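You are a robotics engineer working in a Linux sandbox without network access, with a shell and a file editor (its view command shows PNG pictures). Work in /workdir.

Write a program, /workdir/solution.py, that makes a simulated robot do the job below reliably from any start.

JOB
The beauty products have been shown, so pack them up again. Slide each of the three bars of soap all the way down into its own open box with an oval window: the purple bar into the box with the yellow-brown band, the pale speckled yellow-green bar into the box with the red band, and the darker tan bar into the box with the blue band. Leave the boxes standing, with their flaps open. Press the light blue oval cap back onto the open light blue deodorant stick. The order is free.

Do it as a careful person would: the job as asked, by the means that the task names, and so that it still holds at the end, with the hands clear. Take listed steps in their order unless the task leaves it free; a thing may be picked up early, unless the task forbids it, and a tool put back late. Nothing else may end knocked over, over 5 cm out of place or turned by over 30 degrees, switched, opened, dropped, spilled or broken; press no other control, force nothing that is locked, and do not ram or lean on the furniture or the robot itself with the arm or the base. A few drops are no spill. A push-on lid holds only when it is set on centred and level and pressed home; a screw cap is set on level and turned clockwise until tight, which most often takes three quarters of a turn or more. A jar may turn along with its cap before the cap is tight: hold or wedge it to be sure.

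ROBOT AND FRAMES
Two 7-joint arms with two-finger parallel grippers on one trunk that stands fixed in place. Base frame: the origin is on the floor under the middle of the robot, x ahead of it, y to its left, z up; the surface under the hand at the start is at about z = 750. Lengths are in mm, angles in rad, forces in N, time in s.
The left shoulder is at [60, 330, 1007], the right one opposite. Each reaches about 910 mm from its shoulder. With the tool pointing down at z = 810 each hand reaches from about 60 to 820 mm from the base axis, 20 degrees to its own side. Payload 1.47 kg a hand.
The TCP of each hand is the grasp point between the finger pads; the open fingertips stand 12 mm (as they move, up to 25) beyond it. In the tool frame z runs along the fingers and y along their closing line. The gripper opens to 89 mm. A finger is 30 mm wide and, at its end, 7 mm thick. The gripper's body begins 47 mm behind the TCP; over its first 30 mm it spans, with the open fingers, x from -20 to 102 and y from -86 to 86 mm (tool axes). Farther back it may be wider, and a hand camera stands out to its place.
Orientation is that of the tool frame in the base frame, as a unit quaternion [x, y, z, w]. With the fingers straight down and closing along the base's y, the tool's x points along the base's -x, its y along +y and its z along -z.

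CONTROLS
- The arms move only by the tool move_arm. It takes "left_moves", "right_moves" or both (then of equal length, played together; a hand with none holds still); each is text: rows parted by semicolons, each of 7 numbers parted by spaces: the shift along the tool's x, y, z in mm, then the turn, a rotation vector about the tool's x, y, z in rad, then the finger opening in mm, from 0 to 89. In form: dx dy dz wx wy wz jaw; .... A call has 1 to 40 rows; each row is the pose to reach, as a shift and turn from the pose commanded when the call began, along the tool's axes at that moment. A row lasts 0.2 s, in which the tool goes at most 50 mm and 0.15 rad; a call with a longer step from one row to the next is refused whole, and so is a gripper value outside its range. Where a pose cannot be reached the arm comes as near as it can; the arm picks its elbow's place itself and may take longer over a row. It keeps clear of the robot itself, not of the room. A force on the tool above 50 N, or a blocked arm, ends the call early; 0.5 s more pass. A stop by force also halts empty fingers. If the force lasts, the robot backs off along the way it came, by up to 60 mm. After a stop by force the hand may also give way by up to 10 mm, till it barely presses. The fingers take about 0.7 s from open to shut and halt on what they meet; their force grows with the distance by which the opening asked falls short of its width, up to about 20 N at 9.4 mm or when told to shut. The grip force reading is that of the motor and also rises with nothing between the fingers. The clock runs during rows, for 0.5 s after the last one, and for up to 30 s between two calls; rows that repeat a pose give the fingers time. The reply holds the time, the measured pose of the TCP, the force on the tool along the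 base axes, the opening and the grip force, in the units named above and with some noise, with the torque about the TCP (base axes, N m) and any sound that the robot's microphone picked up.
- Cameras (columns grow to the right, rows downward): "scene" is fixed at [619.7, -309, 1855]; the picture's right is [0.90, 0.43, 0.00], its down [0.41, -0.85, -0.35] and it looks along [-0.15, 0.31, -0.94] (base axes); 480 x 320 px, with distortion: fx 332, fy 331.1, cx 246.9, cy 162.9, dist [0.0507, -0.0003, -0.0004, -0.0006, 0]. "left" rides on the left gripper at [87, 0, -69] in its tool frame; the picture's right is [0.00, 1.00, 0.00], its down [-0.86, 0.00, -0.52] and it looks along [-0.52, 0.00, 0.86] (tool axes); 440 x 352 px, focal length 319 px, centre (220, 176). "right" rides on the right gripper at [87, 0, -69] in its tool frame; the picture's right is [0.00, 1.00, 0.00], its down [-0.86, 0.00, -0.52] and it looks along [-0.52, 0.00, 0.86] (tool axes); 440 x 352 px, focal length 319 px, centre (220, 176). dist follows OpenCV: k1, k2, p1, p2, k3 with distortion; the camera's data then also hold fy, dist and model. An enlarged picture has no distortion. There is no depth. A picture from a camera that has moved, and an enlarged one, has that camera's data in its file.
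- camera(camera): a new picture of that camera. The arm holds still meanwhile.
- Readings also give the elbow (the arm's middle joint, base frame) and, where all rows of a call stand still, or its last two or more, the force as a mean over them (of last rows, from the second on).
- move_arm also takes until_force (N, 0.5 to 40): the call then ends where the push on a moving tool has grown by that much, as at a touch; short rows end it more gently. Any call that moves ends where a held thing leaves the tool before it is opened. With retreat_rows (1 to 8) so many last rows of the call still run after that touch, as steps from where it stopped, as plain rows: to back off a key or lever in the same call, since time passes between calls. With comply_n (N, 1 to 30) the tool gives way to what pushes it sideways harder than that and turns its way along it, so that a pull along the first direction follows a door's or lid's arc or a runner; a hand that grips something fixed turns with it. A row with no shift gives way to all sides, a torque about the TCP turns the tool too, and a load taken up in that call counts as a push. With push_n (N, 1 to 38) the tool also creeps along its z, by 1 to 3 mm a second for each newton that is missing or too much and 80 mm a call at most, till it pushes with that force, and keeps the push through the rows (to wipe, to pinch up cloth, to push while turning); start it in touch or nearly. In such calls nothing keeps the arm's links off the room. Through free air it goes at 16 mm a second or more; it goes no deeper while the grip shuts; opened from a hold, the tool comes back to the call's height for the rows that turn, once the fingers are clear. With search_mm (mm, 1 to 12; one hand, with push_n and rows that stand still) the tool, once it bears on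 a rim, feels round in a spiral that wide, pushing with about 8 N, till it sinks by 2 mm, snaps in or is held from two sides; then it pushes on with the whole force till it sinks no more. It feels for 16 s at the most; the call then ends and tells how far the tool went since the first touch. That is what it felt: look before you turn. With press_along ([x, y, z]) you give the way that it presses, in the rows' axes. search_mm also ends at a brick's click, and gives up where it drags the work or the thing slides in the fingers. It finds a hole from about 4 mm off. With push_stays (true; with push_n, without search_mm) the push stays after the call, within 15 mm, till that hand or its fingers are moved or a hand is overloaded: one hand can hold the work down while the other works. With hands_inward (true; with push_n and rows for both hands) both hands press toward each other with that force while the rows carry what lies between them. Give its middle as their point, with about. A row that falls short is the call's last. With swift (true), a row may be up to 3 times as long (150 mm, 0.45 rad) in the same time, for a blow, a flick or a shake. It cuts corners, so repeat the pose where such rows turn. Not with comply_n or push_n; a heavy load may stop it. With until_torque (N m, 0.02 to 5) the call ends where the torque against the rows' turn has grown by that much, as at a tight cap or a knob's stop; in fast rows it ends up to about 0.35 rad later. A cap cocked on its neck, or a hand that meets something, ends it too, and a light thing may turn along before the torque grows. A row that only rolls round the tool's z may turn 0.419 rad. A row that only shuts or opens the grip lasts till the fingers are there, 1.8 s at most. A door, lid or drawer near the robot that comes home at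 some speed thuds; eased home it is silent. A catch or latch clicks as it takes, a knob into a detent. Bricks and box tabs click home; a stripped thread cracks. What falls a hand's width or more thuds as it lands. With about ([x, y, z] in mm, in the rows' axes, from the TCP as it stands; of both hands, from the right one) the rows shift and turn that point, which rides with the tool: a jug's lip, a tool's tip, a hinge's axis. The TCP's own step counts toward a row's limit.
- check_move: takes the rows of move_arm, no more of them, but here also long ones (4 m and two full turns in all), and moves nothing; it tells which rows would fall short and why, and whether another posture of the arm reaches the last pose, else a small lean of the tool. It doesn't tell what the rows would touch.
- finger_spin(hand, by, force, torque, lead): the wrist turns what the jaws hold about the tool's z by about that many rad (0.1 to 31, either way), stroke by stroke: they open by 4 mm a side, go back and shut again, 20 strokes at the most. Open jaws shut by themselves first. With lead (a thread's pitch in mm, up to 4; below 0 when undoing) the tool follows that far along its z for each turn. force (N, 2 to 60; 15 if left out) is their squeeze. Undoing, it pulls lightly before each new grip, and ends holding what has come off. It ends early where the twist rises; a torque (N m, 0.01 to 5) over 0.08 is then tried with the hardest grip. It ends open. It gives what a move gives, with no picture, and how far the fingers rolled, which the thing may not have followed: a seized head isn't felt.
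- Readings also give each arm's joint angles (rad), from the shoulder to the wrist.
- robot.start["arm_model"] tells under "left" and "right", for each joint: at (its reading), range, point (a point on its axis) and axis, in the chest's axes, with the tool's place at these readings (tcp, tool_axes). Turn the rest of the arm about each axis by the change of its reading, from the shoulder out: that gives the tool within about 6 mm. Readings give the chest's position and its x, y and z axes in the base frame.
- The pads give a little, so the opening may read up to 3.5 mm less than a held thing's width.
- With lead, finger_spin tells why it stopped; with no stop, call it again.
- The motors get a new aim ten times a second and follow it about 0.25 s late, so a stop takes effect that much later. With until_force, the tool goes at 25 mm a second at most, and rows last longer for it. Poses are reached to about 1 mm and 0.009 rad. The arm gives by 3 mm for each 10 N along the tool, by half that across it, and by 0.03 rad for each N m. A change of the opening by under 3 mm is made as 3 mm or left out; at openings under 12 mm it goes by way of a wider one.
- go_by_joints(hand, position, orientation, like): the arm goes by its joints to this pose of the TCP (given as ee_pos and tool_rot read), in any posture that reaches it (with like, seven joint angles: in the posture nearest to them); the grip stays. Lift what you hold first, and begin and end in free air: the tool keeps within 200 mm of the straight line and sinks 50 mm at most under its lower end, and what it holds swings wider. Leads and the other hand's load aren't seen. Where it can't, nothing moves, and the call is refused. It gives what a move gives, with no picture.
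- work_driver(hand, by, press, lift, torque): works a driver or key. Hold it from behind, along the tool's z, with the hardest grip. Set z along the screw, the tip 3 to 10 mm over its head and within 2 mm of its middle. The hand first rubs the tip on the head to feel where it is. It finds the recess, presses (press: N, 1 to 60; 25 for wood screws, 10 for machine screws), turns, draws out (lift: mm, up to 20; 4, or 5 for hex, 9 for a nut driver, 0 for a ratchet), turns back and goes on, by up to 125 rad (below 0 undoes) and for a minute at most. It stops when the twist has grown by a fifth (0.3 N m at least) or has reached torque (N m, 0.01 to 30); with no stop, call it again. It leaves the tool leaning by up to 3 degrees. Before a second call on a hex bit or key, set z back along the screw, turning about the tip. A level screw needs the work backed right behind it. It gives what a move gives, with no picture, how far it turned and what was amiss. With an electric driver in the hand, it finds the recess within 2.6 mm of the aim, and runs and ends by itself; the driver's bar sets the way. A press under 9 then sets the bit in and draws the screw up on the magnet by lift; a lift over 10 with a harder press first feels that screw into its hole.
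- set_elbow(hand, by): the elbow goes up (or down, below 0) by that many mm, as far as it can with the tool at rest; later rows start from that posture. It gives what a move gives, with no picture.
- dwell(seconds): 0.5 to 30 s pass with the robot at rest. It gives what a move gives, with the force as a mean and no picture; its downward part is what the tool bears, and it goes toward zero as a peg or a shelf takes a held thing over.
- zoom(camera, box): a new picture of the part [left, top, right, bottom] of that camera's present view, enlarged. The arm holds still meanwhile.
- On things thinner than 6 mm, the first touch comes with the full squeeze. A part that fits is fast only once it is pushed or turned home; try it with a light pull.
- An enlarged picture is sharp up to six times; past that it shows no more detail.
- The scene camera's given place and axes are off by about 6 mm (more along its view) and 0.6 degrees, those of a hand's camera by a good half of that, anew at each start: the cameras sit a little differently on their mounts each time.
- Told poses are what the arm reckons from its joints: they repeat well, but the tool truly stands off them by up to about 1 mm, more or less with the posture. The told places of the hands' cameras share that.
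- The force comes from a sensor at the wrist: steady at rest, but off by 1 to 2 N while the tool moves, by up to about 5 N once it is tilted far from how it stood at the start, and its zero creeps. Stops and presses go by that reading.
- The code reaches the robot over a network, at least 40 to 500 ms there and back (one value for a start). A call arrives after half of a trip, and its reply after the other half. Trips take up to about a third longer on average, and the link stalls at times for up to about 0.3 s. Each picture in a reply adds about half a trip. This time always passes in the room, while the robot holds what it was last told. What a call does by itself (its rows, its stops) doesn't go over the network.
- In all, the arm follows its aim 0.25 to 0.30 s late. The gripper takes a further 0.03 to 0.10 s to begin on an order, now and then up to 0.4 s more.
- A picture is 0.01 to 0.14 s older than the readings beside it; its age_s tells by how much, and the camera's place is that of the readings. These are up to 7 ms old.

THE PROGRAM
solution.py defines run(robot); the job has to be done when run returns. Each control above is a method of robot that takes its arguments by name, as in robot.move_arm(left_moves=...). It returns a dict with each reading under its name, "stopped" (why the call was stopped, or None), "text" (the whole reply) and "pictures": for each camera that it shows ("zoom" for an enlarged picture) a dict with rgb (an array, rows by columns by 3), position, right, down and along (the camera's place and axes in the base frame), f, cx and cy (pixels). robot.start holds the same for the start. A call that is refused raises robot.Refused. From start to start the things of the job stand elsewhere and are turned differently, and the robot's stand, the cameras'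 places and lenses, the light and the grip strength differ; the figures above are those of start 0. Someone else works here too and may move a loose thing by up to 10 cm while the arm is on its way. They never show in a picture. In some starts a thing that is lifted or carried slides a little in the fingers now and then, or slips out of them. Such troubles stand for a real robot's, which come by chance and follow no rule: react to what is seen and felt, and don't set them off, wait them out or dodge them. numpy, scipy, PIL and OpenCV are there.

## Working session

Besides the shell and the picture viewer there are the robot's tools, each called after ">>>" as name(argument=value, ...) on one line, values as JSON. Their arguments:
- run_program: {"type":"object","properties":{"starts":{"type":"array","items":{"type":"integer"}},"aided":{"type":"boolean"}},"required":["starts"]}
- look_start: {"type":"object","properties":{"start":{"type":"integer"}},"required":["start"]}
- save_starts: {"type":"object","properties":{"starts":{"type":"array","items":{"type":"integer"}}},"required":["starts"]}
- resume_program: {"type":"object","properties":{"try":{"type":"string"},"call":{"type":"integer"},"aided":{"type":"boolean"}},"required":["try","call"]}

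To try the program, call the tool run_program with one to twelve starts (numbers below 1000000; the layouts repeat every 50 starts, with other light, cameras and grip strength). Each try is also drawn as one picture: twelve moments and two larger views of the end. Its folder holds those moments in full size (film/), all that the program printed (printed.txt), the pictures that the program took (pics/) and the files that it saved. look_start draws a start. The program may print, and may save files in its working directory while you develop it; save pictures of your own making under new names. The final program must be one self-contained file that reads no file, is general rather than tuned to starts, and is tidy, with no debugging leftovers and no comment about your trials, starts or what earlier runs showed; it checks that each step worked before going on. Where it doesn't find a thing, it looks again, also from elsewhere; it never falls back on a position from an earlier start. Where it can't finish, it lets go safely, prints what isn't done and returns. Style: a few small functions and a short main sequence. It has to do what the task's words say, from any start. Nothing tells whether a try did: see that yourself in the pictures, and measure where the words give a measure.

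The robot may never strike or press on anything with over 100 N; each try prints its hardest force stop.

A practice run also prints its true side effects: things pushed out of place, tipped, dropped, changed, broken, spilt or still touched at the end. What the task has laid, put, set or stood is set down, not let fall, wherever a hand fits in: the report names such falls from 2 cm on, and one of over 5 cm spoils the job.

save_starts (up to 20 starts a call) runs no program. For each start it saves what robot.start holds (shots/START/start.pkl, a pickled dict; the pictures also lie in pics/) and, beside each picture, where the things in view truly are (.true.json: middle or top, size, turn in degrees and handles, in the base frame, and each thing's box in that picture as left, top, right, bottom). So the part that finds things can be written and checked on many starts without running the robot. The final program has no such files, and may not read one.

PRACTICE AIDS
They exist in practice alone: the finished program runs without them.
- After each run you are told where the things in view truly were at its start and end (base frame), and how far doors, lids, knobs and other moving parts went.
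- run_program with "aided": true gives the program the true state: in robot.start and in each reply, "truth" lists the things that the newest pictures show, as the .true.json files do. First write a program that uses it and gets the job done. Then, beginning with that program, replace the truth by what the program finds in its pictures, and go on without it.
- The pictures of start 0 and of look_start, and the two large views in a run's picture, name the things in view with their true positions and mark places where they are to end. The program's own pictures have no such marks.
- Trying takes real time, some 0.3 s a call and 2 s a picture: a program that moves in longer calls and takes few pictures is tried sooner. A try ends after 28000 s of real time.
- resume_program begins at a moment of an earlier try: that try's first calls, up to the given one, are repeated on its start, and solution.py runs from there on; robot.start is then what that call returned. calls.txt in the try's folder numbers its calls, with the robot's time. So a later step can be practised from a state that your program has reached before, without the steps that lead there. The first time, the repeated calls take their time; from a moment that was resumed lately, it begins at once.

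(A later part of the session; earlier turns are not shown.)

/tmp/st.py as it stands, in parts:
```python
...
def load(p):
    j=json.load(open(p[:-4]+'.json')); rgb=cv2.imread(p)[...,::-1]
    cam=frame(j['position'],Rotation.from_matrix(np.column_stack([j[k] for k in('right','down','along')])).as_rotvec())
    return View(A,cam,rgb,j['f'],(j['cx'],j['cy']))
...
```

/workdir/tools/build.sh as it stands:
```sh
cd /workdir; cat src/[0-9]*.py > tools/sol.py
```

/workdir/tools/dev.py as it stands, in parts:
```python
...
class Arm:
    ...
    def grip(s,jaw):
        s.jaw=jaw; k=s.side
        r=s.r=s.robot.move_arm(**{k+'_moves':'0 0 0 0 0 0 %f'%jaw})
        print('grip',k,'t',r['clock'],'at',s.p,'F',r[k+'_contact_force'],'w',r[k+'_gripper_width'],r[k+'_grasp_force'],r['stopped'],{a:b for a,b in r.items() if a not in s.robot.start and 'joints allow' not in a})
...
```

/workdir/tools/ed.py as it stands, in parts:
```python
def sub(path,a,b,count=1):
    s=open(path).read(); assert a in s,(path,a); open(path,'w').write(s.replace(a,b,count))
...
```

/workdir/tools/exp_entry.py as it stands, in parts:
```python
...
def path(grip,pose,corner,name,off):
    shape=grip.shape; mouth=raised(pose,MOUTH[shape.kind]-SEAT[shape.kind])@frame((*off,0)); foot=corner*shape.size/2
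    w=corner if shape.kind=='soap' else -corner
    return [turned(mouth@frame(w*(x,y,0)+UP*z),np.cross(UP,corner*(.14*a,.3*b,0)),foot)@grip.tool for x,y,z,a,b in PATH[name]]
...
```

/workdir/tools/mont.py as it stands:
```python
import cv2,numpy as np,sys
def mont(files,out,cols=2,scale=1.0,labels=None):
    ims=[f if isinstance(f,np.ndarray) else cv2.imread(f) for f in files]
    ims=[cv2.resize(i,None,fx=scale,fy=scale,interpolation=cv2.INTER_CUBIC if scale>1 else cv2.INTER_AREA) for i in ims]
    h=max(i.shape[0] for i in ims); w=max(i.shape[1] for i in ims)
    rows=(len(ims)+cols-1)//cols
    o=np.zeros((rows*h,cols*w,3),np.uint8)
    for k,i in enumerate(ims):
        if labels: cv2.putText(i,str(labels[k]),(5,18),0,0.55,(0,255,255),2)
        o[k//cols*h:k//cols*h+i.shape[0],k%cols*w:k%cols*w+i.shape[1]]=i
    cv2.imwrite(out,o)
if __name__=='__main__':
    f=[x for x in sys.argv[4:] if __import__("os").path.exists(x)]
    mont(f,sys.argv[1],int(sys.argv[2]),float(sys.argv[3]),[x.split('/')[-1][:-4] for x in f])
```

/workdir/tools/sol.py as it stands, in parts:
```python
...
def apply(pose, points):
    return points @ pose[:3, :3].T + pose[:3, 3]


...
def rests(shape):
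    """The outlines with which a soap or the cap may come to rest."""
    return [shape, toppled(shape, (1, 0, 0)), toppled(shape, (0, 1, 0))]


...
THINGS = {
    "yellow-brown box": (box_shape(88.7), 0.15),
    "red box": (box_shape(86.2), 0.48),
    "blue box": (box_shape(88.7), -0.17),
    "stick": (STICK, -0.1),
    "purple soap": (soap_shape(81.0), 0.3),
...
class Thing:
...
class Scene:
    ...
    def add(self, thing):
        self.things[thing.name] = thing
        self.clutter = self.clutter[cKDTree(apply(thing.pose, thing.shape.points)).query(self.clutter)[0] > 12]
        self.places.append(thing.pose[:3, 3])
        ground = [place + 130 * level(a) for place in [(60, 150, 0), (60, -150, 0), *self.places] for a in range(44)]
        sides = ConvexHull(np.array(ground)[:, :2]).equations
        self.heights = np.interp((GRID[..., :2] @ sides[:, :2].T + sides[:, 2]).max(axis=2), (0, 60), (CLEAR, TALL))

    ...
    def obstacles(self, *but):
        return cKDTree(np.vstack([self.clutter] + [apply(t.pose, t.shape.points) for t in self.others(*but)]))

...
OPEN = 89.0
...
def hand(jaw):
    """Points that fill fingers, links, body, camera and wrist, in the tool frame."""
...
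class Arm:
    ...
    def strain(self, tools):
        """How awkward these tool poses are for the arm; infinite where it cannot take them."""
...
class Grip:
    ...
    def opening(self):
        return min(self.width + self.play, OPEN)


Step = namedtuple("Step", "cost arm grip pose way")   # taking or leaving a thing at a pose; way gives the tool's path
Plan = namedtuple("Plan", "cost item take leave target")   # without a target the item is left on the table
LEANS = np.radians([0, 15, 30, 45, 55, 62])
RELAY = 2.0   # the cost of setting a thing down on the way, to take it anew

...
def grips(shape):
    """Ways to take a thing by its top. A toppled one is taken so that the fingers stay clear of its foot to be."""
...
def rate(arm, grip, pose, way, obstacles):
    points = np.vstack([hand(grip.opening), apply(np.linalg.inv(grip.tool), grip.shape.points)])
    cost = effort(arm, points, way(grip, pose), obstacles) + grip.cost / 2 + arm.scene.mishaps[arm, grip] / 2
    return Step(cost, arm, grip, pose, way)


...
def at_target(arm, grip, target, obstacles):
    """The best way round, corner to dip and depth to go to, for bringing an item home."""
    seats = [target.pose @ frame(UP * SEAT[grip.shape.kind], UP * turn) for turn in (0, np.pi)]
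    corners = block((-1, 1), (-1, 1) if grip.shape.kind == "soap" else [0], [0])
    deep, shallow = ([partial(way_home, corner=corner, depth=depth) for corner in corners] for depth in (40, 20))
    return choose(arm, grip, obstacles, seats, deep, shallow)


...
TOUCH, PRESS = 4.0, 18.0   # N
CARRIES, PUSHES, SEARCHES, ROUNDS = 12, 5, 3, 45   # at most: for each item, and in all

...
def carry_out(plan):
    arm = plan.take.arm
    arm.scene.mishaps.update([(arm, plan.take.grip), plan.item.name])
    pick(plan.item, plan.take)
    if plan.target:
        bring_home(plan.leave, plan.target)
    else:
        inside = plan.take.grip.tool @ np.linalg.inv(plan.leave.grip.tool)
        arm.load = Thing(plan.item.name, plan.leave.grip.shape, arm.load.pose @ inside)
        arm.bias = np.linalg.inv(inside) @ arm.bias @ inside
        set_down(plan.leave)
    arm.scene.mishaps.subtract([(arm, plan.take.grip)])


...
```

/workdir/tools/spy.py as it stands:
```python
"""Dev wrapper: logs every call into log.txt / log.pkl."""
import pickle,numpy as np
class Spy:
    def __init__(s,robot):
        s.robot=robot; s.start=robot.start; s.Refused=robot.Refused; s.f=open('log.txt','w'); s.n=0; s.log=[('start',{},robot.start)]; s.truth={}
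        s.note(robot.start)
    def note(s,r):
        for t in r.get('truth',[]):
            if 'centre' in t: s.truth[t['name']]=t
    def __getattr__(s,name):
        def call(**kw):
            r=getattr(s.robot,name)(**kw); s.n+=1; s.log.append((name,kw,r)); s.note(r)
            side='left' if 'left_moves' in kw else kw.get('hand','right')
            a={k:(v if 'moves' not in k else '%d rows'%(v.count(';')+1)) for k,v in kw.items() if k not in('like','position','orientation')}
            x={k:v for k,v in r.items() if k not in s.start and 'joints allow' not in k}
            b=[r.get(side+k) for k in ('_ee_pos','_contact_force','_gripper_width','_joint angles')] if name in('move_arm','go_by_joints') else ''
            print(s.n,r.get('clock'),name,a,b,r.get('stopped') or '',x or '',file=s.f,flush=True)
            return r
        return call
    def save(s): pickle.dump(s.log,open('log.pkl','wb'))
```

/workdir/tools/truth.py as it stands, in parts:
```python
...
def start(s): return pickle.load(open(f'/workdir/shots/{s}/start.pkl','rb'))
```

View /workdir/runs/044_start6068/film.png

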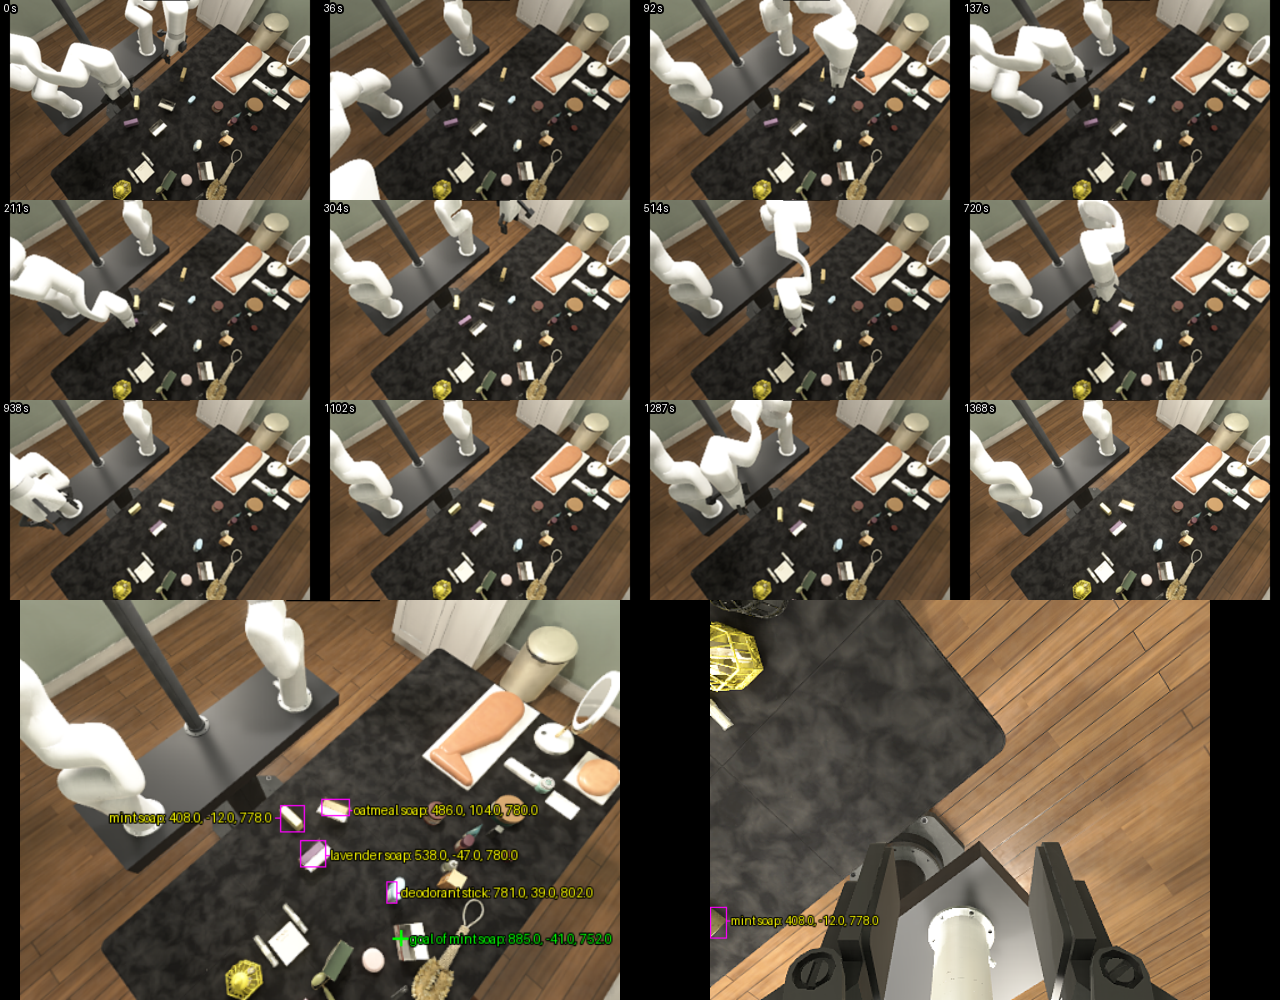

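```bash
cd /workdir; ls runs/044_start1061 | grep -E "^d(39|40|41|42)" | head -20; awk '$1>=396 && $1<=432' runs/044_start1061/dbg.txt | cut -c1-200; python - <<'E'
import pickle,numpy as np
L=pickle.load(open('/workdir/runs/044_start1061/log.pkl','rb'))
for i in range(398,512):
    n,a,r=L[i]
    if n=='move_arm' and r['stopped']:
        s='left' if 'left_moves' in a else 'right'
        print(i,s,r[s+'_ee_pos'],r[s+'_contact_force'],r[s+'_moment'],r[s+'_gripper_width'],r['stopped'][:40])
E
```

```text
d392_locate.jpg
d406_locate.jpg
d408_check.jpg
d419_locate.jpg
d421_check.jpg
d426_locate.jpg
d428_check.jpg
396 t747 cpu197 press [0.19] stopped in row 17 (lef  [0.5, -0.1, 0.7] [0.9, 0.3, -0.4]
398 t750 cpu199 plan cap:rT30s(21.7+0.6)
406 t764 cpu199 locate r cap 0.99 seen 1.00 [ 2.45  0.02 -1.93  0.    0.02  0.06]  vs deodorant cap [ 0.3 -1.  -2.1] dyaw -0.4 tilt 0
406 t764 cpu199 located  vs deodorant cap [ 0.5 -0.7 -0.2] dyaw -0.4 tilt 0
408 t765 cpu199 check r cap 0.94 seen 1.00 [ 0.19  0.28 -0.03  0.    0.    0.02]  vs deodorant cap [ 0.3 -0.4 -0.2] dyaw -0.4 tilt 0
410 t768 cpu199 SAY the fingers met something on their way to the cap
410 t768 cpu203 plan cap:lE0s>408,-108(21.0+0.8)
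419 t785 cpu203 locate l cap 1.00 seen 1.00 [-1.07  1.94 -1.65  0.08  0.01 -0.05]  vs deodorant cap [-1.7 -0.7 -1.8] dyaw -0.5 tilt 0
419 t785 cpu203 located  vs deodorant cap [-1.5 -0.8 -0.2] dyaw -0.4 tilt 0
421 t787 cpu203 check l cap 0.96 seen 0.45 [ 0.06  0.07 -0.02  0.    0.   -0.31]  vs deodorant cap [-1.5 -0.8 -0.2] dyaw -0.7 tilt 0
423 t789 cpu203 SAY the fingers met something on their way to the cap
423 t789 cpu206 plan cap:lE15s>408,-108(21.8+0.8)
426 t796 cpu206 locate l cap 0.99 seen 1.00 [ 0.48  0.21 -1.83  0.06 -0.01  0.08]  vs deodorant cap [-1.4 -0.3 -2. ] dyaw -0.4 tilt 0
426 t796 cpu206 located  vs deodorant cap [-1.5 -1.  -0.2] dyaw -0.0 tilt 0
428 t798 cpu206 check l cap 0.96 seen 0.67 [ 0.14  0.35 -0.02  0.    0.   -0.35]  vs deodorant cap [-1.8 -0.7 -0.2] dyaw -0.4 tilt 0
430 t800 cpu206 SAY the fingers met something on their way to the cap
430 t800 cpu210 plan cap:rE15s>408,-60(21.5+0.9)
409 right [570.3, 57.2, 832.1] [0.5, -0.2, 0.5] [-0.03, 0.14, 0.01] 40.0 stopped in row 5 (right hand): the force
422 left [567.6, 56.4, 834.9] [-0.8, -0.9, 2.0] [0.08, -0.06, 0.0] 67.5 stopped in row 3 (left hand): the force 
429 left [575.6, 50.7, 834.5] [-0.6, -0.3, 1.2] [0.05, -0.03, 0.03] 67.5 stopped in row 3 (left hand): the force 
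442 right [561.5, 60.5, 833.7] [0.6, -0.6, 1.3] [0.03, 0.14, 0.0] 68.5 stopped in row 4 (right hand): the force
450 right [569.8, 55.7, 834.1] [0.8, -0.7, 2.8] [0.1, 0.04, -0.01] 68.5 stopped in row 4 (right hand): the force
458 right [561.4, 60.6, 833.7] [0.2, -0.5, 1.6] [0.01, 0.1, 0.0] 68.5 stopped in row 4 (right hand): the force
465 right [568.9, 56.8, 834.1] [0.0, -0.5, 3.0] [0.13, 0.04, 0.01] 68.5 stopped in row 4 (right hand): the force
474 right [569.3, 57.6, 832.2] [0.6, -0.4, 1.6] [-0.05, 0.18, 0.03] 39.5 stopped in row 5 (right hand): the force
487 left [567.5, 56.7, 834.5] [-0.8, -0.7, 2.4] [0.14, -0.11, 0.01] 68.0 stopped in row 3 (left hand): the force 
500 right [577.6, 50.9, 833.9] [-0.3, -0.4, 2.2] [0.09, 0.14, -0.01] 68.8 stopped in row 4 (right hand): the force
507 right [569.7, 56.5, 795.3] [0.7, 0.1, 1.3] [0.05, 0.07, 0.01] 68.8 stopped in row 11 (right hand): the forc
```

```bash
cd /workdir; python tools/mont.py view/a.png 3 1.0 runs/044_start1061/d406_locate.jpg runs/044_start1061/d408_check.jpg runs/044_start1061/d421_check.jpg
```

```text
(no output)
```

View /workdir/view/a.png

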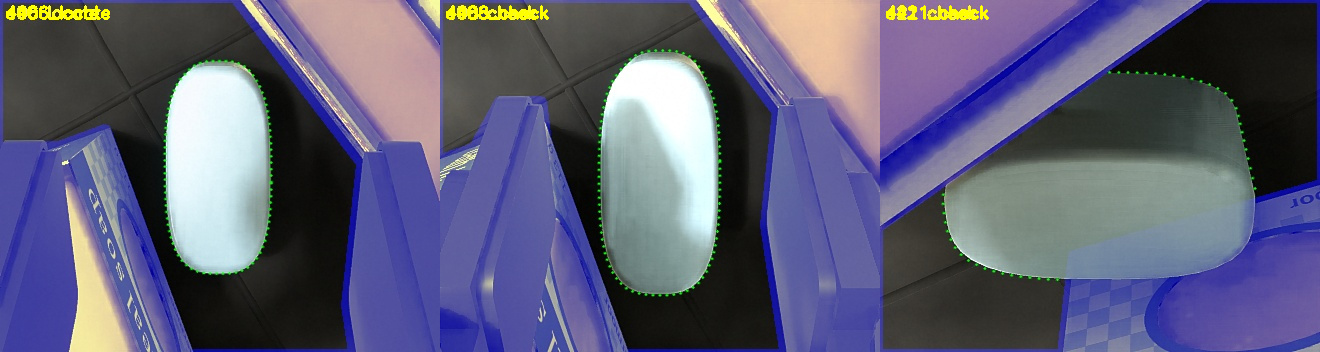

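```bash
cd /workdir; python tools/summ.py 044_start7018 | cut -c1-200 | tail -22; awk '$1>=425 && $1<=452' runs/044_start7018/dbg.txt | cut -c1-200; python - <<'E'
import pickle,numpy as np
L=pickle.load(open('/workdir/runs/044_start7018/log.pkl','rb'))
for i in list(range(436,452))+list(range(538,544)):
    n,a,r=L[i]
    if n=='move_arm':
        s='left' if 'left_moves' in a else 'right'
        print(i,s,r[s+'_ee_pos'],r[s+'_contact_force'],r[s+'_moment'],r[s+'_gripper_width'],str(r['stopped'])[:60], r[s+'_joint angles'])
E
```

```text
044_start7018 t1539 ferr 3.3 .15/.91 -.18/.94 .58/.9 .27/1.0 -.02/.99 .02/1.01 .02/1.0 .27/1.0 -.03/1.0 .28/1.01 -.03/1.0 .27/.99 -.04/.99  low 
 91 pur:rT0s(0.5+0.6) !103 
 157 tan:lT0s(0.6+0.6) held0.78@174 e[0.5 -0.3 -0.3] in1 p[0.3] 
 187 pur:lT0s(0.6+0.6) !196 
 239 pur:rT15s(0.5+0.6) !255 
 299 pur:lT15s(0.7+0.6) e[0.7 -0.8 -0.5] in0 p[0.1] 
 327 cap:lT30s(1.0+0.9) slid@342 e[0.2 0.2 -0.1] in-0 psnap p[0.7] 
 358 spe:lT0s>408,-108(1.7+0.5) !370 
 403 spe:lT15s>360,84(2.5+0.6) 
 421 spe:rE62s(1.3+30.9) ref@436 ref@436 ref@436 held0.79@445 slid@445 e[1.5 -0.3 -1.3] in25 !447 slid@450 !451 !456 
 493 spe:l_E-45b>408,-108(15.8+0.1) held0.70@502 slid@510 
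 514 spe:rE62s(2.8+29.0) ref@532 ref@532 e[-1. -1.3 0.9] in27 !542 slid@545 !546 ref@550 slid@553 
 557 spe:rT0s>408,-108(0.5+0.5) 
 578 spe:rE62s(2.3+28.7) !590 
 625 spe:rE62s(3.3+32.5) ref@639 ref@639 held0.55@647 e[1.4 -1.5 12.5] in27 !649 slid@652 !653 
 665 spe:rT0s>408,-108(0.5+0.5) 
 683 spe:rE62s(3.8+32.9) !695 
 730 spe:rT0s>408,-12(0.5+0.5) !745 
 783 spe:lT15s>408,-60(0.6+0.6) !802
429 t837 cpu172 locate r speckled soap 1.00 seen 1.00 [ 0.87 -1.46 -1.25  0.05  0.01 -0.07]  vs mint soap [ 0.1  1.5 -1.1] dyaw -0.1 tilt 0
429 t837 cpu172 located  vs mint soap [0.1 1.3 0.1] dyaw -0.1 tilt 0
431 t839 cpu172 check r speckled soap 0.96 seen 1.00 [-0.13  0.14 -0.04 -0.01  0.   -0.02]  vs mint soap [0.3 1.2 0.1] dyaw -0.1 tilt 0
434 t845 cpu172 held 0.96 [ 0.1   0.41 -2.01  0.4  -0.02 -0.14] belief  vs mint soap [-0.2  1.8  0.1] dyaw -0.0 tilt 0
434 t845 cpu172 calibrate right [ 2.42  0.62  4.74 -0.21 -0.44 -0.2 ]
436 t849 cpu172 refused [ 381.99  -11.51 1027.76]
436 t849 cpu172 refused [ 381.99  -11.51 1067.76]
436 t849 cpu172 refused [ 381.99  -11.51 1107.76]
442 t863 cpu173 held 0.93 [ 0.17  0.15 -0.4   0.14  0.   -0.06] belief  vs mint soap [1.2 2.  0.9] dyaw 0.3 tilt 0
443 t863 cpu173 locate r red box 0.98 seen 1.00 [-0.93  1.9   0.08  0.02  0.02  0.04]  vs mint soap box [0.6 1.5 0.7] dyaw 0.2 tilt 0
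443 t863 cpu173 located  vs mint soap box [0.6 1.5 0.6] dyaw 0.2 tilt 0
445 t868 cpu173 held 0.79 [-0.48 -0.03 -2.56  0.76 -0.01 -0.04] belief  vs mint soap [0.7 0.8 1. ] dyaw 0.2 tilt 19
445 t868 cpu173 slid  vs mint soap [ 2.1  1.2 -1.3] dyaw 0.2 tilt 19
446 t868 cpu173 check r red box 0.99 seen 0.22 [ 0.65 -0.66 -0.02 -0.    0.   -0.17]  vs mint soap box [0.6 0.6 0.6] dyaw 0.0 tilt 0
447 t872 cpu173 inside [24.54] stopped in row 10 (rig  [-0.1, 0.6, -0.2] [1.5, 0.0, 3.4]
447 t872 cpu173 SAY the speckled soap caught on the red box
450 t878 cpu174 held 0.94 [ 0.64  5.87 -3.39  4.52  0.01 -0.01] belief  vs mint soap [4.  4.5 4.2] dyaw -0.0 tilt 4
450 t878 cpu174 slid  vs mint soap [1.3 2.3 0.7] dyaw -0.0 tilt 4
451 t878 cpu174 locate r red box 0.98 seen 1.00 [ 0.02 -0.14 -0.02  0.09  0.01 -0.  ]  vs mint soap box [0.5 1.3 0.6] dyaw 0.2 tilt 0
451 t878 cpu174 located  vs mint soap box [0.5 1.3 0.6] dyaw 0.2 tilt 0
451 t878 cpu174 SAY the speckled soap would not go to the red box in this grip
436 right [358.6, 78.4, 948.0] [0.9, -0.5, 0.6] [-0.15, 0.07, 0.11] 78.4 None [-0.843, 0.915, 1.702, 2.606, 0.478, -0.103, -1.522]
437 right [382.1, -11.8, 1027.5] [1.2, -0.4, 0.5] [-0.15, 0.11, 0.14] 78.4 None [-1.484, 0.833, 2.128, 2.667, 0.522, 0.246, -1.407]
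444 right [866.8, -53.8, 890.4] [1.0, -0.3, 1.5] [-0.24, 0.3, 0.11] 78.4 None [-0.267, 1.491, 1.293, 1.066, 0.576, 0.049, -2.089]
447 right [865.9, -53.7, 886.6] [1.5, 0.0, 3.4] [-0.4, 0.43, 0.17] 78.4 stopped in row 10 (right hand): the force on the tool change [-0.272, 1.503, 1.304, 1.072, 0.569, 0.045, -2.101]
448 right [865.9, -54.1, 905.7] [1.3, -0.6, 1.2] [-0.2, 0.29, 0.17] 78.4 None [-0.283, 1.471, 1.309, 1.096, 0.576, 0.031, -2.079]
449 right [781.5, -160.6, 1066.0] [1.1, -0.5, 1.3] [-0.17, 0.29, 0.14] 78.4 None [-0.543, 0.623, 0.895, 1.566, 0.726, 0.386, -1.396]
539 right [874.9, -58.7, 890.4] [0.6, -0.3, 1.7] [-0.29, 0.27, 0.1] 78.4 None [-0.159, 1.37, 0.962, 0.895, 0.923, 0.342, -1.873]
542 right [875.4, -59.4, 886.0] [1.1, -0.4, 4.4] [-0.52, 0.46, 0.15] 78.4 stopped in row 8 (right hand): the force on the tool changed [-0.148, 1.374, 0.944, 0.883, 0.911, 0.347, -1.854]
543 right [875.5, -59.8, 905.6] [1.0, -0.4, 1.6] [-0.28, 0.25, 0.13] 78.4 None [-0.161, 1.339, 0.948, 0.909, 0.915, 0.342, -1.836]
```

```bash
cd /workdir; cat tools/ed.py; cat > /tmp/l18.py <<'E'
import sys; sys.path.insert(0,'/workdir/tools')
import pickle,numpy as np,sol
from sol import *
from harness import describe
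cl,poses,sizes=pickle.load(open('/workdir/runs/044_start6068/scene422.pkl','rb'))
L=pickle.load(open('/workdir/runs/044_start6068/log.pkl','rb'))
class R: start=pickle.load(open('/workdir/shots/18/start.pkl','rb'))
sc=Scene(); arms=[Arm(R,s,sc) for s in('left','right')]
for n,p in poses.items(): sc.add(Thing(n,THINGS[n][0],p))
sc.clutter=cl
t=sc.things['red box']; it=sc.things['speckled soap']; ob=sc.obstacles(it,t)
res=sorted(((at_target(a,g,t,ob),a,g) for a in arms for g in grips(it.shape)),key=lambda x:x[0].cost)[:8]
for st,a,g in res:
    way=st.way(g,st.pose); pts=np.vstack([hand(g.opening), apply(np.linalg.inv(g.tool), g.shape.points)])
    sw=np.vstack([apply(p,pts) for p in way]); d,i=ob.query(sw); k=d.argmin()
    print(a.side,round(g.width),round(np.degrees(np.arcsin(g.tool[2,0]))),g.play,'cost %.1f'%st.cost,'strain %.2f'%a.strain(np.array(way)).max(),'gap %.1f'%d.min(),ob.data[i[k]].round(),pts[k%len(pts)].round(),(d<5).sum())
E
python /tmp/l18.py
```

```text
def sub(path,a,b,count=1):
    s=open(path).read(); assert a in s,(path,a); open(path,'w').write(s.replace(a,b,count))
def between(path,a,b,new):
    s=open(path).read(); i=s.index(a); j=s.index(b,i) if b else len(s); open(path,'w').write(s[:i]+new+s[j:])
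H,S,V,A,C,P,X=['/workdir/src/'+n for n in ('10_head.py','20_shapes.py','30_vision.py','40_arm.py','50_scene.py','60_plan.py','70_act.py')]
left 25 55 22 cost 7.5 strain 0.37 gap 4.4 [771.  44. 855.] [-62.  12. -85.] 2
left 25 55 22 cost 7.5 strain 0.37 gap 4.4 [771.  44. 855.] [-62.  12. -85.] 2
left 25 62 22 cost 14.3 strain 0.28 gap 1.1 [777.  54. 845.] [-62.   0. -85.] 19
left 25 62 22 cost 14.3 strain 0.28 gap 1.1 [777.  54. 845.] [-62.   0. -85.] 19
right 79 62 11 cost 29.9 strain 0.53 gap 0.3 [ 700. -244.  874.] [-121.   -6. -241.] 232
right 79 62 11 cost 29.9 strain 0.53 gap 0.3 [ 700. -244.  874.] [-121.   -6. -241.] 232
right 79 62 22 cost 31.4 strain 0.57 gap 0.3 [ 672. -256.  842.] [ -82.  -32. -267.] 320
right 79 62 22 cost 31.4 strain 0.57 gap 0.3 [ 672. -256.  842.] [ -82.  -32. -267.] 320
```

```bash
cd /workdir; python - <<'E'
import sys; sys.path.insert(0,'tools')
from ed import *
sub(P,'''        return min(self.width + self.play, OPEN)
''','''        return min(self.width + self.play, OPEN)

    @property
    def style(self):
        """What it shares with the same grip from the other side."""
        return self.shape, self.width, *self.tool[2].round(2)
''')
sub(P,"arm.scene.mishaps[arm, grip] / 2","arm.scene.mishaps[arm, grip.style] / 2")
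sub(X,"arm.scene.mishaps.update([(arm, plan.take.grip), plan.item.name])","arm.scene.mishaps.update([(arm, plan.take.grip.style), plan.item.name])")
sub(X,"arm.scene.mishaps.subtract([(arm, plan.take.grip)])","arm.scene.mishaps.subtract([(arm, plan.take.grip.style)])")
sub(X,"CARRIES, PUSHES, SEARCHES, ROUNDS = 12, 5, 3, 45","CARRIES, PUSHES, SEARCHES, ROUNDS = 25, 5, 3, 100")
E
sh tools/build.sh; python - <<'E'
import sys; sys.path.insert(0,'/workdir/tools')
from sol import *
for n in ('purple soap','cap'):
    for s in rests(THINGS[n][0]):
        c=Counter(g.style for g in grips(s)); print(n,len(grips(s)),Counter(c.values()))
E
```

```text
purple soap 60 Counter({2: 30})
purple soap 20 Counter({2: 10})
purple soap 20 Counter({2: 10})
cap 60 Counter({2: 30})
cap 20 Counter({2: 10})
cap 20 Counter({2: 10})
```

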